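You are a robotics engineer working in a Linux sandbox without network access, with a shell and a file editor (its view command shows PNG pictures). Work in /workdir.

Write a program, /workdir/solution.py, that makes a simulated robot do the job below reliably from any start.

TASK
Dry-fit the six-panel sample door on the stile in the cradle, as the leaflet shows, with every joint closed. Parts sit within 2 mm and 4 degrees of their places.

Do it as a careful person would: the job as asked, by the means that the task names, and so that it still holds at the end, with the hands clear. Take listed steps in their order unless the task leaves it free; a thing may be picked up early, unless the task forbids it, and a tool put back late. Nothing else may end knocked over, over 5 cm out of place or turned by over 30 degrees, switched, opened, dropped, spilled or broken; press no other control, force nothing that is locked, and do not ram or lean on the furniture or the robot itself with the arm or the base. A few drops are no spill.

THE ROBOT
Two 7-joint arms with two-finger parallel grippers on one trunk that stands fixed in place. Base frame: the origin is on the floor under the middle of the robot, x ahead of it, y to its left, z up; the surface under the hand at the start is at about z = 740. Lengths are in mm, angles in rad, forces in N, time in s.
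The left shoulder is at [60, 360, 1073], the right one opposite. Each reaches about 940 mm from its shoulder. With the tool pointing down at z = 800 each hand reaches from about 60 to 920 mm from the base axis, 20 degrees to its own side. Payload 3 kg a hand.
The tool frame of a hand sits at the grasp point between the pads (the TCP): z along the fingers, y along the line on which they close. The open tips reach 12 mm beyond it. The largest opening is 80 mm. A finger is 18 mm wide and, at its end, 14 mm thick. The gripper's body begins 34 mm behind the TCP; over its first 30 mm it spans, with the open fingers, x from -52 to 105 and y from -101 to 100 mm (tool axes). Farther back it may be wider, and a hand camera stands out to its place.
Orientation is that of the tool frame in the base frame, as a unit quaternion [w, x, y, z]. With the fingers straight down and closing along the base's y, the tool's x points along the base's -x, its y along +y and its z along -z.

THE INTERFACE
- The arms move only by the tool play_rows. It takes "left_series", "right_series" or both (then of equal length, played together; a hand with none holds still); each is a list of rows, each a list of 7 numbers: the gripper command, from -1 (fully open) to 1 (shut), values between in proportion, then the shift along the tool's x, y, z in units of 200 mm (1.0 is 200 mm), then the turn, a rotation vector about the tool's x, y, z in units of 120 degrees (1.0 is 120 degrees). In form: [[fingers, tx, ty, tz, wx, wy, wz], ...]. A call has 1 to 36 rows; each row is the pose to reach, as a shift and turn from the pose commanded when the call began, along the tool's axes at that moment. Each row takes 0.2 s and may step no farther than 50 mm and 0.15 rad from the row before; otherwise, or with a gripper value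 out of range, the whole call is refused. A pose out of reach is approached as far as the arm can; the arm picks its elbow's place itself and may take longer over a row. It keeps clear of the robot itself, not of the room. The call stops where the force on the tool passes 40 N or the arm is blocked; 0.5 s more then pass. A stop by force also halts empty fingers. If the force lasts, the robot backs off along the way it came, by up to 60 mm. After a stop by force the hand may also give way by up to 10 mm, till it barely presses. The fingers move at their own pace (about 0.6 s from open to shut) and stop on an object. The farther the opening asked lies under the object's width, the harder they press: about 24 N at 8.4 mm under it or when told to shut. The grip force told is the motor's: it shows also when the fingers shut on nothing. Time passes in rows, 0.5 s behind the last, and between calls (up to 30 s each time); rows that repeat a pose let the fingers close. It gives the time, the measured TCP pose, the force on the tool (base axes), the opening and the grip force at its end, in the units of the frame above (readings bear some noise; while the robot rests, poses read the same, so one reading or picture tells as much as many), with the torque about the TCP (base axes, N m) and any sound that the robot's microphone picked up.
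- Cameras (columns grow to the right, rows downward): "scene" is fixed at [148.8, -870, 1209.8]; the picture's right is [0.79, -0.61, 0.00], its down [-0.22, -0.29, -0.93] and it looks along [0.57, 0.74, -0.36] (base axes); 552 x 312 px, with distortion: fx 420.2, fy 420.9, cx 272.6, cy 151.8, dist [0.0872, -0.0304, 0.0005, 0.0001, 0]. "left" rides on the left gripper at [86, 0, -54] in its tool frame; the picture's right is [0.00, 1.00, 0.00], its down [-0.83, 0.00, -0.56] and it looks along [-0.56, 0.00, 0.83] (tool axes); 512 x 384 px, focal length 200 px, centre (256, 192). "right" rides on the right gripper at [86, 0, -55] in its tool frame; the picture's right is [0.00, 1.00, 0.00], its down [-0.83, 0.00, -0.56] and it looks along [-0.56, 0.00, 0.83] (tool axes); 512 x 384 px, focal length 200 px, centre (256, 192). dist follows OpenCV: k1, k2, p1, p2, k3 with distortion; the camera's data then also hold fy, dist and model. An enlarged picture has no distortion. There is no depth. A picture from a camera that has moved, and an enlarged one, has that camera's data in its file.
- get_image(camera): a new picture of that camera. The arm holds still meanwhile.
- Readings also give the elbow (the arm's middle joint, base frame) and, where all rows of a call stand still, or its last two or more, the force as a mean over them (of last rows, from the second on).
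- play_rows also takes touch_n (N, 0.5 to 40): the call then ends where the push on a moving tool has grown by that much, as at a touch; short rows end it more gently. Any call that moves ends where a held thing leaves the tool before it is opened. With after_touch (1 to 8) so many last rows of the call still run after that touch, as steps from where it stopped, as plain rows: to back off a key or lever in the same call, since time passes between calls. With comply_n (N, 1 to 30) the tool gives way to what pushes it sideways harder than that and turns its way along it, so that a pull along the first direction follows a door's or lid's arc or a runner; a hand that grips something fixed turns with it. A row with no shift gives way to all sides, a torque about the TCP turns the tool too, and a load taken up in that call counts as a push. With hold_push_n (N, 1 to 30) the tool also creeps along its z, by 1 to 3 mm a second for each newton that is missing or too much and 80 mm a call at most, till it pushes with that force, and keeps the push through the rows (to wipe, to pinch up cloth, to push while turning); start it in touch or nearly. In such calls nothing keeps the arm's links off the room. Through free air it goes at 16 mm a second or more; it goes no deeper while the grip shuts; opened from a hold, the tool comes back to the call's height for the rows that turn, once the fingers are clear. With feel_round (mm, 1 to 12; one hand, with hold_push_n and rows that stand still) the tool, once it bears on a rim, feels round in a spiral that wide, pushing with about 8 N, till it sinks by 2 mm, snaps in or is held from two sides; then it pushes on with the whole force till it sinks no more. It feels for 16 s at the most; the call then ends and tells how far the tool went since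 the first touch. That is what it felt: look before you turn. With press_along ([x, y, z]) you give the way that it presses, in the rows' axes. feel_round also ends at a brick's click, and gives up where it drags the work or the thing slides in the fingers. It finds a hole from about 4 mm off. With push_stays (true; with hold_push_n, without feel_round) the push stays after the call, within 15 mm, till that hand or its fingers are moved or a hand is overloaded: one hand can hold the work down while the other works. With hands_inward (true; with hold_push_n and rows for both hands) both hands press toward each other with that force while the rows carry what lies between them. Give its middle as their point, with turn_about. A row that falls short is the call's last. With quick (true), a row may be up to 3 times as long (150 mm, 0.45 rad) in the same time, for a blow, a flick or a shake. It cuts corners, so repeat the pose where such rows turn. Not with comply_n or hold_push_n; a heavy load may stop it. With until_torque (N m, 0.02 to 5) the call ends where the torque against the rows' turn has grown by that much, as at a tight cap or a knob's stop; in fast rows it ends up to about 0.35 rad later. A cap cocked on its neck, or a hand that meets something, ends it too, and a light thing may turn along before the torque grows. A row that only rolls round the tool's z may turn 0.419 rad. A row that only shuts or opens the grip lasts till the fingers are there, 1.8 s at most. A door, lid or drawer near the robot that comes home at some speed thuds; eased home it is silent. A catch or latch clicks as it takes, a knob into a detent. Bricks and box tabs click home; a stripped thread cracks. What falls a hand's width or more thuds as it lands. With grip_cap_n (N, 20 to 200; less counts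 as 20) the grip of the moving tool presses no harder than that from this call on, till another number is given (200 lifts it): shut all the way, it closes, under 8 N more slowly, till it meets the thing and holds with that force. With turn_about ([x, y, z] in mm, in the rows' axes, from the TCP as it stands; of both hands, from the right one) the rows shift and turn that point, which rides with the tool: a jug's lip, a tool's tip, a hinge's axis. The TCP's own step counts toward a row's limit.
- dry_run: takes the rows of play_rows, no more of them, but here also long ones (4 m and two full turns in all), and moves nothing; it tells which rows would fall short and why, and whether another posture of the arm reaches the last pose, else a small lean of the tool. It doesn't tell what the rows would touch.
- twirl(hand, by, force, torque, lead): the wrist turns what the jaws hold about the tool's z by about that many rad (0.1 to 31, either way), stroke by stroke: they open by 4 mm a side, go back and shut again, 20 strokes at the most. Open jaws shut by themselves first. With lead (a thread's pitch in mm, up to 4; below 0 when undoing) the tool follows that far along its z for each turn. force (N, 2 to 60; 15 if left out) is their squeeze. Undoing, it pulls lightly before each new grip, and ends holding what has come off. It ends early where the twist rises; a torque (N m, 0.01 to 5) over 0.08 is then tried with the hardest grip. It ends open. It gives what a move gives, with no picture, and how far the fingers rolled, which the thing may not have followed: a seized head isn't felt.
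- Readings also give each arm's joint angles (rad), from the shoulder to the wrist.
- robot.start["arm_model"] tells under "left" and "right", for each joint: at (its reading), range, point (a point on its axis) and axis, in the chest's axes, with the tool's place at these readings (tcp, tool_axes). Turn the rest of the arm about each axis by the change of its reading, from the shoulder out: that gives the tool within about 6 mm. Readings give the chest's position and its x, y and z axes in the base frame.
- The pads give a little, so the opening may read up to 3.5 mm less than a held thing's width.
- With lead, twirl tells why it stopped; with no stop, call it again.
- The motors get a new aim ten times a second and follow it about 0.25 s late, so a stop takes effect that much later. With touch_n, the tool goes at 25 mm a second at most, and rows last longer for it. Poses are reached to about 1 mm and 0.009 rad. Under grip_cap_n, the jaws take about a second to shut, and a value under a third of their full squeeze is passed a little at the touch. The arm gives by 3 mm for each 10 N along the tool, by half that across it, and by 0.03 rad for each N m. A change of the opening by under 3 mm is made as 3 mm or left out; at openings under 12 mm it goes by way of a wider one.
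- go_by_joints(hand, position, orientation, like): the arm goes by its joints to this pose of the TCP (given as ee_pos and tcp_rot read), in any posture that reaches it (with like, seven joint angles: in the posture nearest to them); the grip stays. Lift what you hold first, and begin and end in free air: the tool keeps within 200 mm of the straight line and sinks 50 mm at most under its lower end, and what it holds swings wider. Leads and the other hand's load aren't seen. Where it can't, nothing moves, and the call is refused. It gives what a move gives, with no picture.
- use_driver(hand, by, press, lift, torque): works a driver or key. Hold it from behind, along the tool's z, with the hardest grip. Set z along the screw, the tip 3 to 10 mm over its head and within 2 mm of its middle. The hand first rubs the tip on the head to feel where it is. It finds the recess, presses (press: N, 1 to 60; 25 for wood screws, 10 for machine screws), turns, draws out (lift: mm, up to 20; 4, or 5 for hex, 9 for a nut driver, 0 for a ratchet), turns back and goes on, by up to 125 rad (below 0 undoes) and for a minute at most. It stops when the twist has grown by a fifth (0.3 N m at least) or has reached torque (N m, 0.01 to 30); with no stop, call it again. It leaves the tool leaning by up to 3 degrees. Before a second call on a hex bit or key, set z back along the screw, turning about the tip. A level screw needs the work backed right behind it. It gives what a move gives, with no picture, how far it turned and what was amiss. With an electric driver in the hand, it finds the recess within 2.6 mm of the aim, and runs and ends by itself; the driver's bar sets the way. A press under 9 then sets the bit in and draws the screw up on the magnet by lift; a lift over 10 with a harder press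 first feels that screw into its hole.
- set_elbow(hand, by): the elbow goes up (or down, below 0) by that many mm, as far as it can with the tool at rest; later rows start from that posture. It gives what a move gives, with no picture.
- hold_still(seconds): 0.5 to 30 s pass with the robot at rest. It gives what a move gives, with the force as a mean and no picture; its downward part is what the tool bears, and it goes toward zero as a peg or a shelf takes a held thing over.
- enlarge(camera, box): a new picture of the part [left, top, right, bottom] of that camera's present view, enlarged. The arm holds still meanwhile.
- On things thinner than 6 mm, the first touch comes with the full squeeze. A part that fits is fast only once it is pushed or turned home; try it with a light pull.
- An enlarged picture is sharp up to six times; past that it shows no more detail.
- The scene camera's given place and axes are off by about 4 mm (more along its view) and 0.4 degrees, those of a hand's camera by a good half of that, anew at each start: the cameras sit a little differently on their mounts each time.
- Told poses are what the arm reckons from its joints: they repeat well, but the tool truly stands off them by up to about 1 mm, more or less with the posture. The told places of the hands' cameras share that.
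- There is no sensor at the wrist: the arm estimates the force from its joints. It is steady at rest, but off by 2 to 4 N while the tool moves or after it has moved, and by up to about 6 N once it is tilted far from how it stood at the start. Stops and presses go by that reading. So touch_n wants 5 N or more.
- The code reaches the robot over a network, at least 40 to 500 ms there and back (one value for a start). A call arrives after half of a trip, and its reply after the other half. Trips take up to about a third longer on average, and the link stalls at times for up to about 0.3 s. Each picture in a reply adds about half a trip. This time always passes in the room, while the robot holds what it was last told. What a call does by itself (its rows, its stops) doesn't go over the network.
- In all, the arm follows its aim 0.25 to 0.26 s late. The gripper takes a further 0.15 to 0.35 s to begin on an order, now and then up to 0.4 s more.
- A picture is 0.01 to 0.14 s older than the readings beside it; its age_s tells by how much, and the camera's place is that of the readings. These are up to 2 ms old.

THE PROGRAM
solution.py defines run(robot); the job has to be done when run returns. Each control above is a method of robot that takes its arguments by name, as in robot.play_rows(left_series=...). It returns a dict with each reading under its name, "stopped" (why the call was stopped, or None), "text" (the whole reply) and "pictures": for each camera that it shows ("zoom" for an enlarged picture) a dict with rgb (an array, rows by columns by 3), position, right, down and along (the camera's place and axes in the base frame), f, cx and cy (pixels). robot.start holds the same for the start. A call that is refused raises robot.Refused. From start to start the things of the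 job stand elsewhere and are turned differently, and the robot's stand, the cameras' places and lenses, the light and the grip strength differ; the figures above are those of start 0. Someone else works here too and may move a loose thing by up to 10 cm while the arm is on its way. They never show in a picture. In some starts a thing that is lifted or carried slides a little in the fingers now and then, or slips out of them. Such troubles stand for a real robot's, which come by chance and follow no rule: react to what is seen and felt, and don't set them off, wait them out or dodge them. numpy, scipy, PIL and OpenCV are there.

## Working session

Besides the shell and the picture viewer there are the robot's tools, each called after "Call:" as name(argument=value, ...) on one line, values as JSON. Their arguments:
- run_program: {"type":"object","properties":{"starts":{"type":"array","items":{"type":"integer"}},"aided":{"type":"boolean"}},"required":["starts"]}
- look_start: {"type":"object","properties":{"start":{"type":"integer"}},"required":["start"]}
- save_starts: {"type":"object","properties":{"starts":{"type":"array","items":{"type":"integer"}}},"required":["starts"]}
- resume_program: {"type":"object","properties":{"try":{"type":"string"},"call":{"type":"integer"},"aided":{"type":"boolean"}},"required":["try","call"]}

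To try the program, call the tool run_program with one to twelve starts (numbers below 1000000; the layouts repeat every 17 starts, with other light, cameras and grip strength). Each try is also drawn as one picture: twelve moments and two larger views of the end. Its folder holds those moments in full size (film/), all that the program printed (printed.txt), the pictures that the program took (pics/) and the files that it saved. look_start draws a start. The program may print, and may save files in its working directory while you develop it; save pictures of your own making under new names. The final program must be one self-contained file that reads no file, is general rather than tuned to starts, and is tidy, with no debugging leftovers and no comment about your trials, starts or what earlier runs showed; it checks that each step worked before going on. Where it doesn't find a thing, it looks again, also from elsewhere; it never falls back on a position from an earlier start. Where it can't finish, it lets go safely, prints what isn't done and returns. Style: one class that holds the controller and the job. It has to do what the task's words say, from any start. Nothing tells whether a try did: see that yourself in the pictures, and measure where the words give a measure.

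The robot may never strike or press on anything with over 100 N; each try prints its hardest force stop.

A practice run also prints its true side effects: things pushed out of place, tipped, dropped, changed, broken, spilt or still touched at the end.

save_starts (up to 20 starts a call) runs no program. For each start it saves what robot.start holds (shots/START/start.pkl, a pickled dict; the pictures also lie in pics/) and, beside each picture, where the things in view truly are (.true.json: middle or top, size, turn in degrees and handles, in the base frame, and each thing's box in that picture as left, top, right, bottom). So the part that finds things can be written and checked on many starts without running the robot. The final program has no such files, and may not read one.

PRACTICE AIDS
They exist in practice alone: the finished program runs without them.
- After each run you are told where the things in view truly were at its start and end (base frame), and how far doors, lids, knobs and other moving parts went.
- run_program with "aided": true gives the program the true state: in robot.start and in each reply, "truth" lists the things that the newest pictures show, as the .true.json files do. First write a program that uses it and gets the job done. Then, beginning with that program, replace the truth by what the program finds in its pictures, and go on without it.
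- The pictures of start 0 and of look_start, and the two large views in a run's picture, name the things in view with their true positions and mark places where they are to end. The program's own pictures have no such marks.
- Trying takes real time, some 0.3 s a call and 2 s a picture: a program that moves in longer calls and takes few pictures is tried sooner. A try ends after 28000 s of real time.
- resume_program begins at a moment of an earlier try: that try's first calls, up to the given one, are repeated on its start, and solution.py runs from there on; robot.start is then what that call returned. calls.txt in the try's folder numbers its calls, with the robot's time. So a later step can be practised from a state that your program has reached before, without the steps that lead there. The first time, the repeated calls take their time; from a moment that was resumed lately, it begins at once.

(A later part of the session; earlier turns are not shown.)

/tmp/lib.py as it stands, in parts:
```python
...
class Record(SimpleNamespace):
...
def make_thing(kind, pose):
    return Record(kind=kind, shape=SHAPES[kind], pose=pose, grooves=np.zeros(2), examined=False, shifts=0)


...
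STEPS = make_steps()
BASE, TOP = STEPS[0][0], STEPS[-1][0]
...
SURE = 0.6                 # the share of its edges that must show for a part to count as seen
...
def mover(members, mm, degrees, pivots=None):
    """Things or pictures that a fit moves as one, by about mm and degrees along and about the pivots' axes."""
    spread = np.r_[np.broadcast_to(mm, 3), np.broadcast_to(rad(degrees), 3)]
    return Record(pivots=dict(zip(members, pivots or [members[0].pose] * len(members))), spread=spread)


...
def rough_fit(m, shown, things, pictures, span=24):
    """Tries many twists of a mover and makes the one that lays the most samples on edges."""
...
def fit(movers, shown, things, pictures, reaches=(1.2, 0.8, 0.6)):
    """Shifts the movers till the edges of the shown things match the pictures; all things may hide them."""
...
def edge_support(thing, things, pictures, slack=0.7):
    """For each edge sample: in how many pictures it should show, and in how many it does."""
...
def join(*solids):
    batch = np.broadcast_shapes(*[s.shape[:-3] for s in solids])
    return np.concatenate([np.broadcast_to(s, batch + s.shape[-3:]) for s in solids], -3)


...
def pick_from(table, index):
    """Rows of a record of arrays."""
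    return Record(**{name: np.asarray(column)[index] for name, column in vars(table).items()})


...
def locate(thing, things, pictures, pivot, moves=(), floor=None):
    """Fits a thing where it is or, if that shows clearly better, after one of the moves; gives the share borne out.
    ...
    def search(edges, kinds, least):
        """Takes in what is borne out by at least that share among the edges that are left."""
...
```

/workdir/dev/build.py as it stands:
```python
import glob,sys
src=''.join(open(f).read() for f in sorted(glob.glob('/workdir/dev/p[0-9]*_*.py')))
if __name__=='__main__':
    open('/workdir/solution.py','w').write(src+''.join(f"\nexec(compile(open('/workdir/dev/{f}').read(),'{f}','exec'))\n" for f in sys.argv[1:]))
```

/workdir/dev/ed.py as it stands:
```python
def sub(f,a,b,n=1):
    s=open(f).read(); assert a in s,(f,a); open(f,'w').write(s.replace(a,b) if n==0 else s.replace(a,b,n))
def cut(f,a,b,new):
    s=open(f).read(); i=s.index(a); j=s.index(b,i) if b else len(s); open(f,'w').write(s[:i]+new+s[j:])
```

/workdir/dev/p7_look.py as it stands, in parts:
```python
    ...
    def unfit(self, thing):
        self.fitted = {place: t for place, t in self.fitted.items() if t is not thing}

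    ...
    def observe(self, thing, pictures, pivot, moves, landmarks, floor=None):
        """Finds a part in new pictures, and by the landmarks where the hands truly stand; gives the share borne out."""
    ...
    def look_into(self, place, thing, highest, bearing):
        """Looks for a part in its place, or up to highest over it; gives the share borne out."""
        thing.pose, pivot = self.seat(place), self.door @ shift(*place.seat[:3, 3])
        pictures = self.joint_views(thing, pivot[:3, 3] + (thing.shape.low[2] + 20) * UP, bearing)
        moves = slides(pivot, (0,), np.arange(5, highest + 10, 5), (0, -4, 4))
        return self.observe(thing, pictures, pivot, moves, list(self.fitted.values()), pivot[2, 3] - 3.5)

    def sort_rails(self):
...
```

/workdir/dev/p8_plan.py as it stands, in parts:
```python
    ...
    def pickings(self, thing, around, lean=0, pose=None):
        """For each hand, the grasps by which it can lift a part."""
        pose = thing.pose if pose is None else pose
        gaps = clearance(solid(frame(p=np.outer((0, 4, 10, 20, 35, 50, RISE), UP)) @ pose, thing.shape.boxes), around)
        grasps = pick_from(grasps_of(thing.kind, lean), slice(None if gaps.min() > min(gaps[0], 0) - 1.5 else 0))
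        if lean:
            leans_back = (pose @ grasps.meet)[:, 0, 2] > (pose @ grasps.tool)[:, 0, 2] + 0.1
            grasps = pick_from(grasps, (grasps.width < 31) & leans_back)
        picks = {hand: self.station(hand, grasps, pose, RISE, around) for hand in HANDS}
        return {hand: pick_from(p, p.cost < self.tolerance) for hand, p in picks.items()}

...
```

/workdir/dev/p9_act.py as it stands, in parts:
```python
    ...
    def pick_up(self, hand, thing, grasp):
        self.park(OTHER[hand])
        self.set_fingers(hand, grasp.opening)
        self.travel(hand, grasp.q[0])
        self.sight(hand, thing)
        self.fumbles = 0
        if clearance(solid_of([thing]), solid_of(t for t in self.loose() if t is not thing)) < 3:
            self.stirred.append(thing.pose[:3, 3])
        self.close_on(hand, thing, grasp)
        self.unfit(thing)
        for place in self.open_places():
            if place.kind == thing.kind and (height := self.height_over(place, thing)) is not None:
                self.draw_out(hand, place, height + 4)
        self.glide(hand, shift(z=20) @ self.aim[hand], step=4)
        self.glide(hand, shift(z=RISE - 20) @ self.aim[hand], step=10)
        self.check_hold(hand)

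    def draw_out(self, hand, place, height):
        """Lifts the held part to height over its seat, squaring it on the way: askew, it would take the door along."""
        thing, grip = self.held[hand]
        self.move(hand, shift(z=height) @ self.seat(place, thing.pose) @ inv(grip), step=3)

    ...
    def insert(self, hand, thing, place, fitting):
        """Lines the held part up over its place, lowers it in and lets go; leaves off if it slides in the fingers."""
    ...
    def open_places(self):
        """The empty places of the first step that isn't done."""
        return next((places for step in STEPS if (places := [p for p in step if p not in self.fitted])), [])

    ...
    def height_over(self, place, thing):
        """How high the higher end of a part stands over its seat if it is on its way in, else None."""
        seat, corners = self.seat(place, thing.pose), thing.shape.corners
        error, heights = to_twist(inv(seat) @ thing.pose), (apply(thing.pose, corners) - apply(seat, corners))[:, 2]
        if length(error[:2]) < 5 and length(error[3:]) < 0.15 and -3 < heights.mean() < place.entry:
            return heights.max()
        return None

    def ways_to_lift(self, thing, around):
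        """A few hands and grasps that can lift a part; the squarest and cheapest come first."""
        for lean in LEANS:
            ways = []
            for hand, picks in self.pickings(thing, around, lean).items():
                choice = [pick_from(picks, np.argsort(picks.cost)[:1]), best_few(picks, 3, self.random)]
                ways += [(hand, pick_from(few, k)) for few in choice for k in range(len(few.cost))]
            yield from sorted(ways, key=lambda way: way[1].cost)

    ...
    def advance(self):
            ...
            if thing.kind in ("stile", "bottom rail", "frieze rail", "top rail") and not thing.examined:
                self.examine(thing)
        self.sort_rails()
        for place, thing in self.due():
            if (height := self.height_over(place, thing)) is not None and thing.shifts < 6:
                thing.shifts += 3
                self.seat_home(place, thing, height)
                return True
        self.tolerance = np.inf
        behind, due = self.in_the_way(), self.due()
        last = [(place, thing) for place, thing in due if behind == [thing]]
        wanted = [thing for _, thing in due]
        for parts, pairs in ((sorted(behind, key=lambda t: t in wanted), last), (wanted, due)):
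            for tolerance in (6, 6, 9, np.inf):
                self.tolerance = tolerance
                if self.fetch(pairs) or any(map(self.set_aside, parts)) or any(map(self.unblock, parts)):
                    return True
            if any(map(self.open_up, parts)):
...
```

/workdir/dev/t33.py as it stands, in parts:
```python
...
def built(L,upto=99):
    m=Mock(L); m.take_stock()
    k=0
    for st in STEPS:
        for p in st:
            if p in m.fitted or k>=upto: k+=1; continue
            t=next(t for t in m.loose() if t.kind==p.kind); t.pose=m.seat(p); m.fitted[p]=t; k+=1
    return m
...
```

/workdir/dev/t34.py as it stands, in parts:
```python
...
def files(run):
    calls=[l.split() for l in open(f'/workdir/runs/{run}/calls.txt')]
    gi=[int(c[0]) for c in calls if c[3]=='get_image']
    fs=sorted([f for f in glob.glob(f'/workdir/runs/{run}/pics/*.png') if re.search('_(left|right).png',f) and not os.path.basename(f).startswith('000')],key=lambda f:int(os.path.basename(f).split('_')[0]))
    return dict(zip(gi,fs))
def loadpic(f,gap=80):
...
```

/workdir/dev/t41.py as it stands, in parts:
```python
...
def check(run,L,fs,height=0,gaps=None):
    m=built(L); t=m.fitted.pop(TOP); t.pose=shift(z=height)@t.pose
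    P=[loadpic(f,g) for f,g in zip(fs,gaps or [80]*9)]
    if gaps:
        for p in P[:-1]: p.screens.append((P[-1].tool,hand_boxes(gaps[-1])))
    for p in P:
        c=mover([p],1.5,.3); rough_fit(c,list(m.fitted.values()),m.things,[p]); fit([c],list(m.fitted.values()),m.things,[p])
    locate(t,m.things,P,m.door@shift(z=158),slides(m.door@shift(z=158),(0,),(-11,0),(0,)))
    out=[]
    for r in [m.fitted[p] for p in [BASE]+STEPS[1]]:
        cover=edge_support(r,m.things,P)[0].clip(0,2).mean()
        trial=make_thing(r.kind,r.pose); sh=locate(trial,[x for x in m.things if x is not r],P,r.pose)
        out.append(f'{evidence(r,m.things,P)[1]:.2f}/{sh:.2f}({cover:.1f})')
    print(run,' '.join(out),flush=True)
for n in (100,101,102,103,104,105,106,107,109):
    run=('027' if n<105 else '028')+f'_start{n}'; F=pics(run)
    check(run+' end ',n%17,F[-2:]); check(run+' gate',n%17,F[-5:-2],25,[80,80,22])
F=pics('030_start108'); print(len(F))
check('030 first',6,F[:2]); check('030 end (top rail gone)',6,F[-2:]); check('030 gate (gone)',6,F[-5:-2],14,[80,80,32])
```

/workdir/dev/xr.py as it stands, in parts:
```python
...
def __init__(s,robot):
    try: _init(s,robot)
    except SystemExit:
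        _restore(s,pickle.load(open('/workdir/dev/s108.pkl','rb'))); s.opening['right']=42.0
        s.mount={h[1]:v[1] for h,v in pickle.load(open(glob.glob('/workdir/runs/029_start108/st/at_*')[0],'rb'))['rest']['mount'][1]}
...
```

```bash
cd /workdir; cat dev/p6_motion.py; sed -n 95,185p dev/p2_shapes.py
```

```text
class Mishap(Exception):
    """A step went otherwise than planned; the robot takes stock, near spot if one is given, before it goes on."""

    def __init__(self, text, spot=None):
        super().__init__(text)
        self.spot = spot


class DoorFitter:
    PARKED = np.array([-0.45, -0.25, 0, 2.2, 0, 1.1, -0.3])

    def __init__(self, robot):
        self.robot = robot
        self.readings = dict(robot.start)
        self.random = np.random.default_rng(0)
        self.bias = dict.fromkeys(HANDS, np.eye(4))   # from the told pose of each tool to the one seen
        self.aim = {hand: self.tool(hand) for hand in HANDS}
        self.opening = dict.fromkeys(HANDS, 80.0)
        self.held = {}          # hand: (thing, its pose in the tool frame)
        self.width = {}         # hand: how wide the thing is where it is held
        self.doubted = set()    # parts of which it isn't known how they sit in the fingers
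        self.mount = {}         # hand: its camera's pose in the tool frame
        self.things = []
        self.fitted = {}        # place: thing
        self.behind = None      # the parts that the door would put out of reach
        self.stirred = []       # spots where things may have been shifted
        self.tolerance = 0      # the highest cost of a grasp that is taken
        self.impasses = 0       # how often no way was found since the last part went in
        self.fumbles = 0        # mishaps since the last part was picked up
        self.table = 740.0
        self.floor_space = None

    # ------------------------------------------------------------ moving

    def call(self, name, **arguments):
        reply = getattr(self.robot, name)(**arguments)
        self.readings.update(reply)
        for hand, (thing, grip) in list(self.held.items()):
            thing.pose = self.tool(hand) @ grip
            if self.gap(hand) < 3:
                del self.held[hand]
                self.things.remove(thing)
                raise Mishap(f"the {thing.kind} slipped out of the {hand} hand", thing.pose[:3, 3])
            if abs(self.gap(hand) - self.width[hand]) > 5.5 and thing not in self.doubted:
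                self.doubted.add(thing)
                raise Mishap(f"the {hand} hand has lost its proper hold of the {thing.kind}")
        return reply

    def tool(self, hand):
        w, x, y, z = self.readings[f"{hand}_tcp_rot"]
        return self.bias[hand] @ frame(Rotation.from_quat([x, y, z, w]).as_matrix(), self.readings[f"{hand}_ee_pos"])

    def joints(self, hand):
        return np.array(self.readings[f"{hand}_joint angles"])

    def gap(self, hand):
        return self.readings[f"{hand}_finger_gap"]

    def move(self, hand, *poses, step=25, rest=0, **options):
        """Moves the tool in straight lines through poses; tells whether it got there unstopped."""
        path = [self.aim[hand]]
        for pose in poses:
            distance, angle = apart(path[-1], pose)
            count = int(max(distance / step, angle / min(6, step / 2))) + 1
            path += [between(path[-1], pose, (k + 1) / count) for k in range(count)]
        path = path[1:] + path[-1:] * rest
        for first in range(0, len(path), 36):
            part = path[first:first + 36]
            rows = [[1 - self.opening[hand] / 40, *to_twist(inv(self.aim[hand]) @ T) / np.repeat([200, rad(120)], 3)]
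                    for T in part]
            stopped = self.call("play_rows", **{f"{hand}_series": np.array(rows).tolist()}, **options)["stopped"]
            self.aim[hand] = self.tool(hand) if stopped or "hold_push_n" in options else part[-1]
            if stopped:
                return False
        return True

    def glide(self, hand, *poses, step=25, **options):
        """A move that should meet nothing."""
        for _ in range(2):
            if not self.move(hand, *poses, step=step, **options):
                raise Mishap(f"the {hand} hand met something")
            if np.less(apart(self.tool(hand), poses[-1]), (2.5, 1.5)).all():
                return
            self.aim[hand], poses = self.tool(hand), poses[-1:]
        raise Mishap(f"the {hand} hand fell short")

    def settle(self, hand, pose, within=0.2):
        """Brings the measured pose of a free tool to pose."""
        for _ in range(3):
            if np.less(apart(self.tool(hand), pose), (within, within / 2)).all():
                return
            if not self.move(hand, pose @ inv(self.tool(hand)) @ self.aim[hand], step=5, rest=1):
                raise Mishap(f"the {hand} hand met something")

    def set_fingers(self, hand, opening):
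        if opening != self.opening[hand]:
            self.opening[hand] = opening
            self.move(hand, self.aim[hand], rest=4)

    def limb(self, hand, q=None):
        """The arm, its hand and its load as a solid."""
        q = self.joints(hand) if q is None else q
        tool = link_poses(hand, q)[2]
        load = [solid(tool @ grip, thing.shape.boxes) for h, (thing, grip) in self.held.items() if h == hand]
        return join(arm_solid(hand, q), solid(tool, hand_boxes(self.gap(hand))), *load)

    def room(self, *without):
        """The table and all that lies on it as a solid."""
        without += tuple(thing for thing, _ in self.held.values())
        return join(solid(shift(z=self.table), np.array([[(480, -900, -60), (1400, 1000, 0)]], float)),
                    solid_of(t for t in self.things if t not in without))

    def route(self, hand, goal):
        """Postures that lead to goal through free air; a load keeps over the table before the door where it can."""
        start, around = self.joints(hand), join(self.room(), self.limb(OTHER[hand]))
        ends = np.array([start, goal])
        margins = np.minimum(clearance(self.limb(hand, ends), around) - 1, 14)

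        def free(q):
            near = abs(q[:, None] - ends).max(2) * 80 + margins
            return (clearance(self.limb(hand, q), around) > np.minimum(near.min(1), 14)) & (
                link_poses(hand, q)[2][:, 0, 3] > 250)

        def way(a, b):
            return np.linspace(a, b, int(abs(b - a) @ (30, 30, 20, 20, 12, 12, 10)) + 2)

        def cost(q):
            tools = link_poses(hand, q)[2]
            at, risk = tools[..., :3, 3], 0 * tools[..., 0, 3]
            if hand in self.held:
                at = (tools @ self.held[hand][1])[..., :3, 3]
                x, height = at[..., 0], at[..., 2] - self.table
                astray = np.maximum(self.floor_space[0, 0] + 30 - x, x - self.door[0, 3] + 100)
                risk = np.clip(astray, 0, 60) / 6 + np.maximum(height - 260, 0) / 100
            return length(np.diff(q, axis=-2)).sum(-1) + (
                length(np.diff(at, axis=-2)) * (1 + (risk[..., 1:] + risk[..., :-1]) / 2)).sum(-1) / 300

        drawn_back = [shift(-nearer, 0, up) @ link_poses(hand, ends)[2] @ shift(z=-back)
                      for nearer, up, back in ((0, 0, 80), (0, 80, 0), (0, 160, 60), (100, 0, 0))]
        q, strains = postures(hand, np.array(drawn_back))
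        away = length(q - ends[:, None]) + np.where(np.isfinite(strains), 0, np.inf)
        nodes = np.r_[ends, q[(away == away.min(2, keepdims=True)) & (away < 1.5)]]
        for spread in (0.2, 0.4, 0.4, 0.7, 1.0):
            share = self.random.random((60, 1))
            more = start + share * (goal - start) + self.random.normal(0, spread, (60, 7))
            nodes = np.r_[nodes, more[np.isfinite(strain(more)) & free(more)][:25]]
            costs = cost(np.linspace(nodes[:, None], nodes[None], 7, axis=2)) + 0.5
            passed = set()
            while True:
                total, before = dijkstra(costs, indices=0, return_predecessors=True)
                if np.isinf(total[1]):
                    break
                path = [1]
                while path[0]:
                    path.insert(0, before[path[0]])
                for leg in set(zip(path, path[1:])) - passed:
                    if not free(way(*nodes[list(leg)])).all():
                        costs[leg] = np.inf
                        break
                    passed.add(leg)
                else:
                    return nodes[path[1:]]
        return []

    def follow(self, hand, route):
        """Goes through postures by the joints, in short legs; leaves off where the arm takes another posture."""
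        for node in route:
            start = self.joints(hand)
            for q in np.linspace(start, node, int(abs(node - start) @ (1, 1, 0.7, 0.7, 0.5, 0.6, 0.1) / 1.3) + 2)[1:]:
                poses = link_poses(hand, np.linspace(self.joints(hand), q, 9))[2]
                x, y, z, w = Rotation.from_matrix(poses[-1, :3, :3]).as_quat().tolist()
                try:
                    stopped = self.call("go_by_joints", hand=hand, position=poses[-1, :3, 3].tolist(),
                                        orientation=[w, x, y, z], like=q.tolist())["stopped"]
                    self.aim[hand] = poses[-1]
                except self.robot.Refused:
                    stopped = not self.move(hand, *poses[1:], step=20)
                if stopped:
                    raise Mishap(f"the {hand} arm was stopped on its way")
                if np.greater(apart(*link_poses(hand, np.array([self.joints(hand), q]))[0]), (15, 8)).any():
                    return

    def travel(self, hand, goal, needed=True):
        """Takes the tool through free air to where a posture puts it; tells whether there was a way."""
        if abs(goal - self.joints(hand)).max() < 0.03:
            return True
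        self.set_bias(hand, np.eye(4))
        for _ in range(6):
            route = self.route(hand, goal)
            if not len(route):
                break
            self.follow(hand, route)
            if np.less(apart(self.tool(hand), link_poses(hand, goal)[2]), (6, 3)).all():
                return True
            self.aim[hand] = self.tool(hand)
        if needed:
            raise Mishap(f"no free way for the {hand} arm")
        return False

    def set_bias(self, hand, bias):
        self.aim[hand], self.bias[hand] = bias @ inv(self.bias[hand]) @ self.aim[hand], bias

    def back_off(self, hand):
        """Draws a hand out from among the things: a load goes up, empty fingers open and go straight back."""
        load = self.held[hand][0] if hand in self.held else None
        if not load and self.opening[hand] == 0:
            self.set_fingers(hand, min(self.gap(hand) + PLAY, 80))
        for _ in range(4):
            here = self.aim[hand] = self.tool(hand)
            around = join(self.room(), solid_of(t for t, _ in self.held.values() if t is not load))
            if clearance(self.limb(hand), around) > 10 or load in self.doubted:
                return
            self.move(hand, shift(z=35) @ here if load else here @ shift(z=-35), step=5)

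    def park(self, hand):
        self.travel(hand, self.PARKED)

    def reach(self, hand, paths, around):
        """For tool paths (path, pose, 4, 4): the best postures along each, and their cost (inf: there are none)."""
        best, costs = np.zeros(paths.shape[:2] + (7,)), np.full(len(paths), np.inf)
        use = np.flatnonzero(within_reach(hand, paths).all(1))
        for part in np.array_split(use, len(use) // 150 + 1):
            q, cost = postures(hand, paths[part])
            cost = cost.max(1) + 4 * np.maximum(abs(np.diff(q[..., [1, 3, 4, 5]], axis=1)) - 0.35, 0).sum((1, 3))
            order, rows = np.argsort(cost, 1)[:, :12:3], np.arange(len(part))
            q, cost = np.swapaxes(q, 1, 2)[rows[:, None], order], cost[rows[:, None], order]
            ok = np.isfinite(cost)
            cost[ok] += np.where(clearance(arm_solid(hand, q[ok]), around, 12).min(1) < 10, np.inf, 0)
            best[part], costs[part] = q[rows, cost.argmin(1)], cost.min(1)
        return best, costs

def cradle_shape():
    jaws = [b for side in both_sides(block((110, 169.8), (11.5, 31.7), (-16, 3.6)), 0) for b in both_sides(side, 1)]
    stops = both_sides(block((211.4, 224.6), 19.7, (-16, 1.6)), 0)
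    return make_shape([block(224.8, 35.5, (-28, -16))] + jaws + stops, flips=(2,))


def panel_holder_shape():
    walls = [wall + (0, y, 0) for y in SLOTS for wall in both_sides(block(110, (7.4, 15.4), (-6, 14)), 1)]
    return make_shape([block(110, 95, (-14, -6))] + walls, flips=(2,))


def rail_holder_shape():
    pieces = [block(85, 70, (-14, -6)), block(85, 41.4, (-6, 14))] + both_sides(block(85, (48.6, 70), (-6, 14)), 1)
    return make_shape(pieces, flips=(2,))


def leaflet_shape():
    board = apply(shift(y=-22.8, z=-3.8) @ turn(0, -29.8), block(210, (0, 2), 148.5))
    slices = [block(210, (y, 97), (z, z + 53)) for y, z in zip(np.arange(-97, 30, 26.8), np.arange(-132.5, 132, 53))]
    return make_shape([board], slices)


def finger_shape():
    """The edges of a finger that its own camera sees, from the middle of the pad's face."""
    lines = [((7.75, 9.25, 10.55), (8.6, 9.15, -5.25)), ((-8.6, 8, -5.4), (-8.7, 0, -5.15)),
             ((8.7, 7.96, -5.55), (-8.55, 8, -5.4)), ((8.75, 13.9, -5.6), (8.8, 13.8, 8)),
             ((8.4, 16, -6.1), (9.6, 26.4, -24.1)), ((8.2, 8.7, -6.1), (9.5, 19.06, -24.1)),
             ((-8.6, 8.15, -6.1), (-7.4, 13.6, -24.1)), ((7.75, 1, 10.55), (7.75, 9, 10.55))]
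    return make_shape([block(1, (4, 5), 1)], marks=[(a, b, (1, 0, 0)) for a, b in lines])


SHAPES = {"finger": finger_shape(), "leaflet": leaflet_shape(), "stile": stile_shape(), "cradle": cradle_shape(),
          "panel holder": panel_holder_shape(), "rail holder": rail_holder_shape(),
          **{name: rail_shape(width, grooves) for name, (width, _, grooves) in RAILS.items()},
          **{f"{name} muntin": muntin_shape(bay) for name, (bay, _) in BAYS.items()},
          **{f"{name} panel": panel_shape(bay) for name, (bay, _) in BAYS.items()}}
STOCK = {kind: 2 if kind.endswith(("stile", "panel")) else 1 for kind in SHAPES if kind != "finger"}
FIXTURES = ("cradle", "leaflet", "panel holder", "rail holder")


class Record(SimpleNamespace):
    """Named values that are equal only to themselves."""
    __eq__, __ne__, __hash__ = object.__eq__, object.__ne__, object.__hash__


def make_thing(kind, pose):
    return Record(kind=kind, shape=SHAPES[kind], pose=pose, grooves=np.zeros(2), examined=False, shifts=0)


HAND = np.array([(p.min(0), p.max(0)) for p in [
    *both_sides(block(9, (0, 14.2), (-7, 12)), 1), *both_sides(block(10, (7, 22), (-18, -7)), 1),
    *both_sides(block(11, (2, 26), (-34, -18)), 1), block(24, 103, (-105, -32)), block((-54, -22), 19, (-82, -41)),
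    block((66, 108), 18, (-84, -41)), block((22, 68), 8, (-98, -64)), block(46, 103, (-147, -103)),
    block(46, 46, (-255, -145))]])


def hand_boxes(gap, back=0.0):
    """The fingers (six boxes), the gripper and the last link in the tool frame, drawn back by up to back."""
    boxes = HAND - np.outer((back, 0), UP)
    return boxes + np.multiply.outer(np.asarray(gap) / 2, np.outer([1, -1] * 3 + [0] * 6, (0, 1, 0))[:, None])


# ---------------------------------------------------------------- the door

def make_place(kind, x, z, entry, releases, turned=0):
    """Where a part goes, in the frame of the stile in the cradle.

    entry is the height over its seat at which it meets the door, releases those at which it may be let go.
    """
    return Record(kind=kind, seat=shift(x, 0, z) @ turn(0, turned), entry=entry, releases=releases)


def make_steps():
    rails = [make_place(name, x, 79, 20, (0,)) for name, (_, x, _) in RAILS.items()]
    infill = [[make_place(f"{name} {part}", x, z, entry, releases) for name, (_, x) in BAYS.items()]
              for part, z, entry, releases in (("panel", 40.5, 152, (40, 52, 72, 80, 90, 107)),
                                               ("muntin", 78, 97, (28, 34, 42, 52, 62)),
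                                               ("panel", 115.5, 77, (0, 8, 16, 24, 29, 36)))]
    base, top = make_place("stile", 0, 0, 20, (0, 4, 8)), make_place("stile", 0, 158, 20, (0, 6, 12), 180)
    return [[base], rails, *infill, [top]]


CRADLE = make_place("cradle", 0, 0, 0, ())
STEPS = make_steps()
BASE, TOP = STEPS[0][0], STEPS[-1][0]
DOOR_BOX = np.array([[(-214, -14, -16), (214, 14, 180)]], float)
NUDGES = [shift(x, y) @ turn(2, 0.3 * x)   # where a part is aimed, against its place, at each attempt to put it in
          for x, y in ((0, 0), (0, 0), (0, 1.1), (0, -1.1), (1.1, 0), (-1.1, 0))]
```

```bash
cd /workdir; ls runs | tail -16; for r in 027_start102 027_start103 028_start107; do echo == $r; cat runs/$r/printed.txt; ls runs/$r; grep -n -i "stop" runs/$r/calls.txt | head -10; sed -n 100,106p runs/$r/calls.txt; done; cat /tmp/seq.py
```

```text
026_start83
026_start86
026_start90
026_start91
027_start100
027_start101
027_start102
027_start103
027_start104
028_start105
028_start106
028_start107
028_start108
028_start109
029_start108
030_start108
== 027_start102
Trouble: the medium panel slipped out of the right hand.
The door is fitted.
calls.txt
film
film.png
pics
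printed.txt
solution.py
100 68.3 s enlarge
101 68.4 s enlarge
102 68.5 s enlarge
103 68.6 s enlarge
104 70.4 s go_by_joints
105 72.0 s go_by_joints
106 73.1 s hold_still
== 027_start103
The door is fitted.
calls.txt
film
film.png
pics
printed.txt
solution.py
100 83.0 s enlarge
101 83.2 s enlarge
102 83.4 s enlarge
103 83.6 s enlarge
104 85.5 s go_by_joints
105 87.2 s go_by_joints
106 88.4 s hold_still
== 028_start107
Trouble: the right arm was stopped on its way.
The door is fitted.
calls.txt
film
film.png
pics
printed.txt
solution.py
100 72.5 s enlarge
101 72.6 s enlarge
102 72.8 s enlarge
103 72.9 s enlarge
104 74.6 s go_by_joints
105 76.2 s go_by_joints
106 77.2 s hold_still
import sys
calls=[l.split() for l in open(f'/workdir/runs/{sys.argv[1]}/calls.txt')]
a,b=int(sys.argv[2]),int(sys.argv[3]); out='';prev=0
for c in calls:
    n,t,k=int(c[0]),float(c[1]),c[3]
    if a<=n<=b:
        if k=='get_image': out+=f' [{n}] '
        elif k=='go_by_joints': out+='g'
        elif k=='play_rows': out+='p' if t-prev<1.3 else f'P{t-prev:.0f}'
    prev=t
print(out)
```

```bash
cd /workdir/dev; python3 - <<'E'
import sys; sys.path.insert(0,'/workdir/dev')
from ed import *
sub('p8_plan.py','''            grasps = pick_from(grasps, (grasps.width < 31) & leans_back)
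''','''            grasps = pick_from(grasps, (grasps.width < 31) & leans_back & (not self.lodging(thing)))
''')
sub('p9_act.py','''        for place in self.open_places():
            if place.kind == thing.kind and (height := self.height_over(place, thing)) is not None:
                self.draw_out(hand, place, height + 4)
''','''        if place := self.lodging(thing):
            self.draw_out(hand, place, self.height_over(place, thing) + 4)
''')
sub('p9_act.py','''    def ways_to_lift(self, thing, around):
''','''    def lodging(self, thing):
        """The place that a part stands in, wholly or part way, or None."""
        return next((place for step in STEPS for place in step
                     if place.kind == thing.kind and self.height_over(place, thing) is not None), None)

    def ways_to_lift(self, thing, around):
''')
E
cat > t42.py <<'E'
from t34 import *
def pics(run):
    return sorted([f for f in glob.glob(f'/workdir/runs/{run}/pics/*.png') if re.search('_(left|right).png',f) and not os.path.basename(f).startswith('000')],key=lambda f:int(os.path.basename(f).split('_')[0]))
def check(run,L,fs):
    m=built(L); t=m.fitted.pop(TOP)
    P=[loadpic(f,80) for f in fs]
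    for p in P:
        c=mover([p],1.5,.3); rough_fit(c,list(m.fitted.values()),m.things,[p]); fit([c],list(m.fitted.values()),m.things,[p])
    out=[]
    for r in [m.fitted[p] for st in STEPS[:-1] for p in st]:
        cover=edge_support(r,m.things,P)[0].clip(0,2).mean()
        trial=make_thing(r.kind,r.pose); sh=locate(trial,[x for x in m.things if x is not r],P,r.pose)
        out.append(f'{sh:.2f}({cover:.1f})')
    print(run,' '.join(out),flush=True)
for n in (100,101,102,103,104,105,106,107,109):
    run=('027' if n<105 else '028')+f'_start{n}'; F=pics(run)
    check(run+' end ',n%17,F[-2:])
F=pics('030_start108')
check('030 first       ',6,F[:2]); check('030 rail gone   ',6,F[-2:])
E
export OMP_NUM_THREADS=1; python3 t42.py; grep -n "def lodging" -B12 -A5 p9_act.py | head -5; cat t33.py | head -30; cat t34.py | head -30
```

```text
027_start100 end  0.86(0.3) 0.91(0.3) 0.89(0.5) 0.96(0.4) 0.73(0.3) 0.90(0.2) 0.73(0.3) 0.76(0.1) 0.98(0.4) 1.00(0.6) 0.94(0.2) 0.72(0.2) 0.77(0.3) 0.71(0.2)
027_start101 end  0.89(0.4) 0.93(0.3) 0.97(0.5) 0.89(0.4) 0.91(0.3) 0.83(0.2) 0.89(0.3) 0.64(0.1) 0.98(0.5) 1.00(0.6) 1.00(0.2) 0.90(0.3) 0.85(0.3) 0.75(0.2)
027_start102 end  0.97(0.3) 0.99(0.3) 0.94(0.5) 0.91(0.4) 0.89(0.3) 0.86(0.2) 0.81(0.3) 0.76(0.1) 0.93(0.4) 0.99(0.6) 0.96(0.2) 0.89(0.2) 0.77(0.3) 0.79(0.2)
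027_start103 end  0.93(0.3) 0.92(0.3) 0.98(0.5) 0.93(0.4) 0.91(0.3) 0.90(0.2) 0.85(0.3) 0.82(0.1) 0.99(0.4) 0.99(0.6) 0.80(0.2) 0.86(0.2) 0.88(0.3) 0.75(0.2)
027_start104 end  0.89(0.3) 0.98(0.3) 0.95(0.5) 0.91(0.4) 0.90(0.3) 0.94(0.2) 0.80(0.3) 0.71(0.1) 1.00(0.4) 0.98(0.6) 0.92(0.2) 0.93(0.2) 0.86(0.3) 0.85(0.2)
028_start105 end  0.91(0.3) 0.90(0.3) 0.94(0.5) 0.91(0.4) 0.87(0.3) 0.75(0.2) 0.64(0.3) 0.59(0.1) 0.94(0.4) 1.00(0.6) 0.90(0.2) 0.78(0.2) 0.82(0.3) 0.62(0.2)
028_start106 end  0.91(0.3) 0.93(0.3) 0.95(0.5) 0.91(0.4) 0.86(0.3) 0.84(0.3) 0.79(0.3) 0.61(0.1) 0.99(0.5) 0.98(0.6) 0.98(0.2) 0.66(0.3) 0.90(0.3) 0.69(0.2)
028_start107 end  0.93(0.3) 0.90(0.3) 0.96(0.5) 0.83(0.4) 0.91(0.3) 0.87(0.3) 0.81(0.3) 0.50(0.1) 0.93(0.4) 1.00(0.6) 0.92(0.2) 0.91(0.2) 0.80(0.3) 0.62(0.2)
028_start109 end  0.95(0.3) 0.90(0.3) 0.93(0.5) 0.87(0.4) 0.79(0.3) 0.95(0.2) 0.95(0.3) 0.69(0.1) 0.99(0.4) 0.99(0.6) 0.97(0.2) 0.96(0.2) 0.92(0.3) 0.76(0.2)
030 first        0.97(0.3) 0.98(0.3) 0.97(0.4) 0.98(0.2) 0.94(0.3) 0.79(0.2) 0.86(0.1) 0.78(0.1) 0.94(0.4) 0.99(0.4) 1.00(0.2) 0.87(0.2) 0.85(0.2) 0.75(0.2)
030 rail gone    0.99(0.3) 0.98(0.3) 0.97(0.5) 0.95(0.4) 0.48(0.3) 0.85(0.2) 0.84(0.3) 0.75(0.1) 0.94(0.4) 0.95(0.6) 0.98(0.2) 0.96(0.2) 0.92(0.3) 0.80(0.2)
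277-        pairs = [(place, t) for place in self.open_places() for t in self.things
278-                 if t.kind == place.kind and t not in self.fitted.values()]
279-        return pairs if BASE in self.fitted else sorted(pairs, key=lambda pair: -pair[1].pose[2, 2])[:1]
280-
281-    def height_over(self, place, thing):
from mock import *
def built(L,upto=99):
    m=Mock(L); m.take_stock()
    k=0
    for st in STEPS:
        for p in st:
            if p in m.fitted or k>=upto: k+=1; continue
            t=next(t for t in m.loose() if t.kind==p.kind); t.pose=m.seat(p); m.fitted[p]=t; k+=1
    return m
if __name__=='__main__':
  for L in map(int,sys.argv[1].split(',')):
    m=built(L); t=m.fitted.pop(TOP); out=[]
    for side in (-.9,-.7,-.4,0,.4,.7,.9):
        for depth in (3,16):
            t.pose=shift(z=depth/2)@m.seat(TOP)
            n=m.legs; m.log=[]
            try: m.press(t,side,depth)
            except Mishap as e: m.log.append(str(e))
            out.append(f"{side}/{depth}:{'ok' if m.legs>n else 'NO'}{m.log or ''}")
            for h in HANDS: m.put(h,m.PARKED); m.aim[h]=m.tool(h)
    print(L,m.door[:3,3].round(),m.door[:3,0].round(),' '.join(out),flush=True)
from t33 import *
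import glob,re,json
from PIL import Image
def files(run):
    calls=[l.split() for l in open(f'/workdir/runs/{run}/calls.txt')]
    gi=[int(c[0]) for c in calls if c[3]=='get_image']
    fs=sorted([f for f in glob.glob(f'/workdir/runs/{run}/pics/*.png') if re.search('_(left|right).png',f) and not os.path.basename(f).startswith('000')],key=lambda f:int(os.path.basename(f).split('_')[0]))
    return dict(zip(gi,fs))
def loadpic(f,gap=80):
    d=os.path.dirname(f); n,h=os.path.basename(f)[:-4].split('_'); n=int(n)
    w=json.load(open(f[:-4]+'.json')); whole=np.array(Image.open(f).convert('RGB'))
    rows,columns=whole.shape[:2]
    rgb=cv2.resize(whole,None,fx=2,fy=2,interpolation=cv2.INTER_CUBIC).astype(np.float32)
    for k,(left,top) in enumerate(itertools.product((0, columns // 2), (0, rows // 2))):
        z=np.array(Image.open(f'{d}/{n+1+k:03d}_zoom.png').convert('RGB'))
        fine=cv2.resize(z,(columns,rows)).astype(np.float32)
        coarse = rgb[2 * top:2 * top + rows, 2 * left:2 * left + columns]
        weight = np.where(np.maximum(fine, coarse) < 240, np.float32(1), np.float32(0.01))
        gain = np.divide(*[cv2.blur(cv2.blur(image * weight, (61, 61)), (61, 61)) + 0.01 for image in (coarse, fine)])
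        coarse[:] = np.where(fine < 248, fine * gain, np.maximum(fine * gain, coarse))
    C=campose(w); tool=C@inv(CAMERA)
    p=make_picture(rgb,C,2*w['f'],(2*w['cx'],2*w['cy']),[(tool,hand_boxes(gap)[:7])]); p.hand=h; p.tool=tool
    return p
def err(m,place,thing): return to_twist(inv(m.door @ shift(*place.seat[:3, 3])) @ thing.pose @ frame(place.seat[:3, :3].T))*(1,1,1,57.3,57.3,57.3)
if __name__=='__main__':
    M=files('028_start108')
    for ns in ((2301,2309),(2318,2326),(2339,2347),(2358,2368),(2381,2388),(2397,2406)):
        m=built(6); t=m.fitted.pop(TOP); P=[loadpic(M[n]) for n in ns]
        m.joint_views=lambda *a,**k:P
        t0=time.time(); sh=DoorFitter.look_into(m,TOP,t,float(sys.argv[1]),0)
```

```bash
cd /workdir/dev; python3 - <<'E'
import sys; sys.path.insert(0,'/workdir/dev')
from ed import *
sub('p7_look.py','''        return self.observe(thing, pictures, pivot, moves, list(self.fitted.values()), pivot[2, 3] - 3.5)
''','''        share = self.observe(thing, pictures, pivot, moves, list(self.fitted.values()), pivot[2, 3] - 3.5)
        if place is TOP and share > SURE:   # if it had to be lifted again, it may have taken a rail along
            for rail in [t for t in self.fitted.values() if t.kind.endswith("rail")]:
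                others = [t for t in self.things if t is not rail]
                if locate(make_thing(rail.kind, rail.pose), others, pictures, rail.pose) < 0.55:
                    self.unfit(rail)
        return share
''')
sub('p9_act.py','''        self.tolerance = np.inf
        behind, due''','''        if TOP not in self.open_places() and TOP in map(self.lodging, self.things):
            return False   # nothing can go in under the top stile
        self.tolerance = np.inf
        behind, due''')
E
cat t37.py; export OMP_NUM_THREADS=1; nproc; (time python3 t37.py 6) 2>&1 | tail -8 & (time python3 t37.py 16) 2>&1 | tail -8; wait
```

```text
from mock import *
class M2(Mock):
    def joint_views(s,t,spot,bearing=0,**k):
        v=super().joint_views(t,spot,bearing,**k)
        if k: s.out.append((s.nm(t),len(v)))
        return v
    def measure_hold(s,*a,**k): return True
    def insert(s,h,t,p,f):
        if p is TOP: s.top=f'{h} {gd(f,f.pose)} c{f.cost:.1f} rel{f.pose[2,3]-s.seat(p)[2,3]:.0f}'
        super().insert(h,t,p,f)
for L in map(int,sys.argv[1].split(',')):
    t=time.time(); m=M2(L); m.out=[]; m.top=''; m.random=np.random.default_rng(int(os.environ.get('SEED',0))); m.run()
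    print(f'L{L} {time.time()-t:.0f}s left={[p.kind for p in m.open_places()]}','noview',[k for k,n in m.out if not n],'stile views',[n for k,n in m.out if k=='stile'],'top',m.top,[x for x in m.log if x[:1]=='!'],flush=True)
1
L16 30s left=[] noview ['friezeR', 'topR', 'lockR', 'shortP', 'shortP'] stile views [1, 2, 2] top left ax1 at[30.  0. -8.] z[-0.  -0.3 -1. ] c0.6 rel0 []

real	0m30.415s
user	0m29.415s
sys	0m0.732s
L6 75s left=[] noview ['bottomR', 'topR', 'medP', 'medP', 'shortP', 'shortP', 'medM', 'medM', 'shortM', 'medP', 'medP'] stile views [2, 2] top right ax2 at[30. 14.  0.] z[ 1.  0. -0.] c2.2 rel12 []

real	1m16.002s
user	1m13.467s
sys	0m2.374s
```

```bash
cd /workdir; rm -f dev/STOP dev/PACK; python3 dev/build.py x3.py xr.py; python3 -c "import ast;ast.parse(open('solution.py').read())"; awk 'length>120' solution.py | head; cat dev/lg.sh; df -h /workdir | tail -1
```

```text
# lg.sh run : main events in one line each advance
grep -E "^(== |PICK_UP|HAND_OVER|INSERT|LAY_DOWN|DRAG|survey|MISHAP|END)|PRESS|SOUND|REFUSED|ERR\]|STOP|posture off" /workdir/runs/$1/log.txt | sed -E 's/^== call ([0-9]+).*/\n@\1/; s/^(PICK_UP|HAND_OVER|INSERT|LAY_DOWN|DRAG) (l|r)[a-z]+ ([A-Za-z]+).*/\1 \2 \3/; s/PICK_UP/pk/; s/HAND_OVER/ho/; s/INSERT/in/; s/LAY_DOWN/lay/; s/^ *#[0-9]+ play_rows.*touch_n.: ([0-9]+).*STOP.*/stop\1/; s/^ *#([0-9]+) REFUSED.*/refused/; s/^survey.*/survey/; s/^ *see ([A-Za-z]+).*ERR.*(ov[0-9]+).*/ERR \1 \2/; s/^ +//' | cut -c1-100 | tr '\n' ' ' | sed 's/  @/ | @/g'; echo
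/dev/vda        252G  9.1G   73G  12% /
```

Call:
run_program(starts=[102,103,107,108,106], aided=true)

```text
start 102: the program ran to its end; ended at 2989 s after 3079 calls; force stops 0; side effects: none; picture: runs/031_start102/film.png
truly, at the start (base frame, mm): door stile middle [712.0, 0.0, 756.0], turned -89.0 degrees; bottom door rail middle [887.0, 172.0, 757.0], turned -177.0 degrees; lock door rail middle [770.0, 90.0, 764.0], turned -171.0 degrees; frieze door rail middle [635.0, 213.0, 751.0], turned -63.0 degrees; top door rail middle [743.0, 44.0, 755.0], turned 116.0 degrees; medium raised panel middle [767.0, -366.0, 779.0], turned -115.0 degrees; medium raised panel middle [716.0, -475.0, 779.0], turned -115.0 degrees; medium muntin middle [602.0, -130.0, 753.0], turned -141.0 degrees; long raised panel middle [693.0, -348.0, 779.0], turned -115.0 degrees; long raised panel middle [791.0, -493.0, 779.0], turned -115.0 degrees; long muntin middle [574.0, 104.0, 753.0], turned -141.0 degrees; short raised panel middle [642.0, -456.0, 779.0], turned -115.0 degrees; short raised panel middle [842.0, -384.0, 779.0], turned -115.0 degrees; short muntin middle [620.0, -26.0, 753.0], turned 136.0 degrees; door stile middle [820.0, 0.0, 768.0], turned -90.0 degrees; panel holder middle [742.0, -420.0, 754.0], turned -115.0 degrees
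truly, at the end (base frame, mm): door stile middle [820.0, 1.0, 926.0], turned -90.0 degrees; bottom door rail middle [820.0, 172.0, 847.0], turned -90.0 degrees; lock door rail middle [819.0, 42.0, 847.0], turned -90.0 degrees; frieze door rail middle [819.0, -107.0, 847.0], turned 90.0 degrees; top door rail middle [820.0, -183.0, 847.0], turned -90.0 degrees; medium raised panel middle [819.0, 104.0, 884.0], turned 90.0 degrees; medium raised panel middle [819.0, 103.0, 809.0], turned 90.0 degrees; medium muntin middle [819.0, 104.0, 846.0], turned 90.0 degrees; long raised panel middle [819.0, -35.0, 884.0], turned 90.0 degrees; long raised panel middle [820.0, -36.0, 809.0], turned 90.0 degrees; long muntin middle [819.0, -36.0, 846.0], turned -90.0 degrees; short raised panel middle [820.0, -145.0, 809.0], turned -90.0 degrees; short raised panel middle [819.0, -144.0, 884.0], turned -90.0 degrees; short muntin middle [820.0, -145.0, 846.0], turned -90.0 degrees; door stile middle [820.0, 0.0, 768.0], turned -90.0 degrees
Trouble: the bottom rail has been moved.
Trouble: the short panel has been moved.
The door is fitted.

start 103: the program ran to its end; ended at 2490 s after 2371 calls; force stops 2, the hardest at 40 N; side effects: none; picture: runs/031_start103/film.png
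truly, at the start (base frame, mm): door stile middle [715.0, 100.0, 756.0], turned -90.0 degrees; bottom door rail middle [870.0, 540.0, 768.0], turned 5.0 degrees; lock door rail middle [844.0, 376.0, 751.0], turned -95.0 degrees; frieze door rail middle [537.0, 235.0, 751.0], turned -100.0 degrees; top door rail middle [607.0, 580.0, 751.0], turned 107.0 degrees; medium raised panel middle [665.0, -195.0, 779.0], turned -90.0 degrees; medium raised panel middle [665.0, -315.0, 779.0], turned -90.0 degrees; medium muntin middle [545.0, -255.0, 753.0], turned -89.0 degrees; long raised panel middle [590.0, -210.0, 779.0], turned -90.0 degrees; long raised panel middle [740.0, -300.0, 779.0], turned -90.0 degrees; long muntin middle [544.0, 326.0, 753.0], turned -79.0 degrees; short raised panel middle [590.0, -330.0, 779.0], turned -90.0 degrees; short raised panel middle [740.0, -180.0, 779.0], turned -90.0 degrees; short muntin middle [569.0, -21.0, 753.0], turned -138.0 degrees; door stile middle [658.0, 100.0, 756.0], turned -91.0 degrees; panel holder middle [665.0, -255.0, 754.0], turned -90.0 degrees
truly, at the end (base frame, mm): door stile middle [820.0, 99.0, 926.0], turned -90.0 degrees; bottom door rail middle [820.0, 270.0, 847.0], turned -90.0 degrees; lock door rail middle [820.0, 140.0, 847.0], turned 90.0 degrees; frieze door rail middle [820.0, -8.0, 847.0], turned 90.0 degrees; top door rail middle [820.0, -85.0, 847.0], turned -91.0 degrees; medium raised panel middle [820.0, 203.0, 809.0], turned 90.0 degrees; medium raised panel middle [820.0, 202.0, 884.0], turned 90.0 degrees; medium muntin middle [820.0, 202.0, 846.0], turned -90.0 degrees; long raised panel middle [819.0, 62.0, 884.0], turned -90.0 degrees; long raised panel middle [820.0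, 62.0, 809.0], turned -90.0 degrees; long muntin middle [820.0, 62.0, 846.0], turned -90.0 degrees; short raised panel middle [820.0, -46.0, 809.0], turned 90.0 degrees; short raised panel middle [820.0, -47.0, 884.0], turned -90.0 degrees; short muntin middle [820.0, -47.0, 846.0], turned 90.0 degrees; door stile middle [820.0, 100.0, 768.0], turned -90.0 degrees; rail holder middle [680.0, 445.0, 754.0], turned -90.0 degrees
The door is fitted.

start 107: the program ran to its end; ended at 2584 s after 2600 calls; force stops 0; side effects: none; picture: runs/031_start107/film.png
truly, at the start (base frame, mm): door stile middle [715.0, 100.0, 756.0], turned -90.0 degrees; bottom door rail middle [645.0, 72.0, 751.0], turned 10.0 degrees; lock door rail middle [782.0, 354.0, 758.0], turned -30.0 degrees; frieze door rail middle [636.0, 413.0, 779.0], turned 36.0 degrees; top door rail middle [866.0, 500.0, 751.0], turned 63.0 degrees; medium raised panel middle [648.0, -262.0, 779.0], turned -59.0 degrees; medium raised panel middle [710.0, -365.0, 779.0], turned -59.0 degrees; medium muntin middle [648.0, 294.0, 753.0], turned -76.0 degrees; long raised panel middle [591.0, -314.0, 779.0], turned -59.0 degrees; long raised panel middle [766.0, -313.0, 779.0], turned -59.0 degrees; long muntin middle [564.0, 83.0, 753.0], turned -88.0 degrees; short raised panel middle [653.0, -416.0, 779.0], turned -59.0 degrees; short raised panel middle [704.0, -210.0, 779.0], turned -59.0 degrees; short muntin middle [660.0, -94.0, 753.0], turned 127.0 degrees; door stile middle [883.0, 127.0, 756.0], turned -86.0 degrees; panel holder middle [679.0, -313.0, 754.0], turned -59.0 degrees
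truly, at the end (base frame, mm): door stile middle [820.0, 100.0, 926.0], turned -90.0 degrees; bottom door rail middle [820.0, 272.0, 847.0], turned -90.0 degrees; lock door rail middle [820.0, 141.0, 847.0], turned -90.0 degrees; frieze door rail middle [820.0, -8.0, 847.0], turned -90.0 degrees; top door rail middle [820.0, -84.0, 847.0], turned -90.0 degrees; medium raised panel middle [820.0, 203.0, 884.0], turned -90.0 degrees; medium raised panel middle [820.0, 203.0, 809.0], turned -90.0 degrees; medium muntin middle [820.0, 203.0, 846.0], turned -90.0 degrees; long raised panel middle [820.0, 62.0, 884.0], turned -90.0 degrees; long raised panel middle [820.0, 62.0, 809.0], turned 90.0 degrees; long muntin middle [820.0, 63.0, 846.0], turned 90.0 degrees; short raised panel middle [820.0, -47.0, 809.0], turned 90.0 degrees; short raised panel middle [820.0, -46.0, 884.0], turned -90.0 degrees; short muntin middle [820.0, -46.0, 846.0], turned 90.0 degrees; door stile middle [820.0, 100.0, 768.0], turned -90.0 degrees; rail holder middle [680.0, 445.0, 754.0], turned -90.0 degrees
Trouble: the short panel has been moved.
The door is fitted.

start 108: the program ran to its end; ended at 5502 s after 5682 calls; force stops 0; side effects: sd panel holder tipped; sd panel holder on the floor; sd panel short1 on the floor; picture: runs/031_start108/film.png
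truly, at the start (base frame, mm): door stile middle [765.0, 0.0, 756.0], turned -90.0 degrees; bottom door rail middle [672.0, 555.0, 751.0], turned 177.0 degrees; lock door rail middle [918.0, 352.0, 751.0], turned -67.0 degrees; frieze door rail middle [591.0, 401.0, 751.0], turned 125.0 degrees; top door rail middle [651.0, 50.0, 751.0], turned -96.0 degrees; medium raised panel middle [715.0, -295.0, 779.0], turned -90.0 degrees; medium raised panel middle [715.0, -415.0, 779.0], turned -90.0 degrees; medium muntin middle [713.0, 108.0, 753.0], turned 100.0 degrees; long raised panel middle [640.0, -310.0, 779.0], turned -90.0 degrees; long raised panel middle [790.0, -400.0, 779.0], turned -90.0 degrees; long muntin middle [671.0, -169.0, 753.0], turned -163.0 degrees; short raised panel middle [640.0, -430.0, 779.0], turned -90.0 degrees; short raised panel middle [790.0, -280.0, 779.0], turned -90.0 degrees; short muntin middle [883.0, 241.0, 753.0], turned -178.0 degrees; door stile middle [870.0, 0.0, 768.0], turned -90.0 degrees; panel holder middle [715.0, -355.0, 754.0], turned -90.0 degrees
truly, at the end (base frame, mm): door stile middle [635.0, -141.0, 756.0], turned -92.0 degrees; bottom door rail middle [870.0, 171.0, 847.0], turned -90.0 degrees; lock door rail middle [870.0, 41.0, 847.0], turned -90.0 degrees; frieze door rail middle [870.0, -108.0, 847.0], turned -90.0 degrees; top door rail middle [870.0, -184.0, 847.0], turned -90.0 degrees; medium raised panel middle [870.0, 102.0, 809.0], turned -90.0 degrees; medium raised panel middle [734.0, -417.0, 747.0], turned -88.0 degrees; medium muntin middle [870.0, 103.0, 846.0], turned 90.0 degrees; long raised panel middle [870.0, -37.0, 809.0], turned 90.0 degrees; long raised panel middle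 [817.0, -382.0, 747.0], turned -92.0 degrees; long muntin middle [710.0, 167.0, 753.0], turned -152.0 degrees; short raised panel middle [870.0, -147.0, 809.0], turned 90.0 degrees; short raised panel middle [253.0, -559.0, 7.0], turned -122.0 degrees; short muntin middle [870.0, -147.0, 846.0], turned -90.0 degrees; door stile middle [870.0, 0.0, 768.0], turned -90.0 degrees
Trouble: the short panel is not where it should be.
Trouble: the short panel is not where it should be.
Trouble: the medium muntin slipped out of the left hand.

start 106: the program ran to its end; ended at 2721 s after 2322 calls; force stops 0; side effects: none; picture: runs/031_start106/film.png
truly, at the start (base frame, mm): door stile middle [755.0, 150.0, 756.0], turned -93.0 degrees; bottom door rail middle [716.0, 626.0, 751.0], turned 87.0 degrees; lock door rail middle [903.0, 434.0, 751.0], turned -111.0 degrees; frieze door rail middle [781.0, 668.0, 751.0], turned -105.0 degrees; top door rail middle [587.0, 340.0, 751.0], turned -83.0 degrees; medium raised panel middle [726.0, -177.0, 779.0], turned -128.0 degrees; medium raised panel middle [652.0, -272.0, 779.0], turned -128.0 degrees; medium muntin middle [632.0, 219.0, 753.0], turned -106.0 degrees; long raised panel middle [658.0, -143.0, 779.0], turned -128.0 degrees; long raised panel middle [721.0, -306.0, 779.0], turned -128.0 degrees; long muntin middle [656.0, 81.0, 753.0], turned 129.0 degrees; short raised panel middle [584.0, -237.0, 779.0], turned -128.0 degrees; short raised panel middle [795.0, -212.0, 779.0], turned -128.0 degrees; short muntin middle [585.0, -25.0, 753.0], turned -111.0 degrees; door stile middle [820.0, 150.0, 768.0], turned -90.0 degrees; panel holder middle [689.0, -224.0, 754.0], turned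 -128.0 degrees
truly, at the end (base frame, mm): door stile middle [820.0, 151.0, 926.0], turned -90.0 degrees; bottom door rail middle [820.0, 321.0, 847.0], turned -90.0 degrees; lock door rail middle [820.0, 191.0, 847.0], turned -90.0 degrees; frieze door rail middle [820.0, 42.0, 847.0], turned -90.0 degrees; top door rail middle [820.0, -34.0, 847.0], turned -91.0 degrees; medium raised panel middle [820.0, 253.0, 809.0], turned 90.0 degrees; medium raised panel middle [821.0, 254.0, 884.0], turned -90.0 degrees; medium muntin middle [821.0, 253.0, 846.0], turned -90.0 degrees; long raised panel middle [820.0, 114.0, 809.0], turned 90.0 degrees; long raised panel middle [821.0, 113.0, 884.0], turned 90.0 degrees; long muntin middle [821.0, 113.0, 846.0], turned -90.0 degrees; short raised panel middle [820.0, 4.0, 809.0], turned 90.0 degrees; short raised panel middle [820.0, 4.0, 884.0], turned -90.0 degrees; short muntin middle [820.0, 4.0, 846.0], turned -90.0 degrees; door stile middle [820.0, 150.0, 768.0], turned -90.0 degrees; rail holder middle [680.0, 495.0, 754.0], turned -90.0 degrees
The door is fitted.
```

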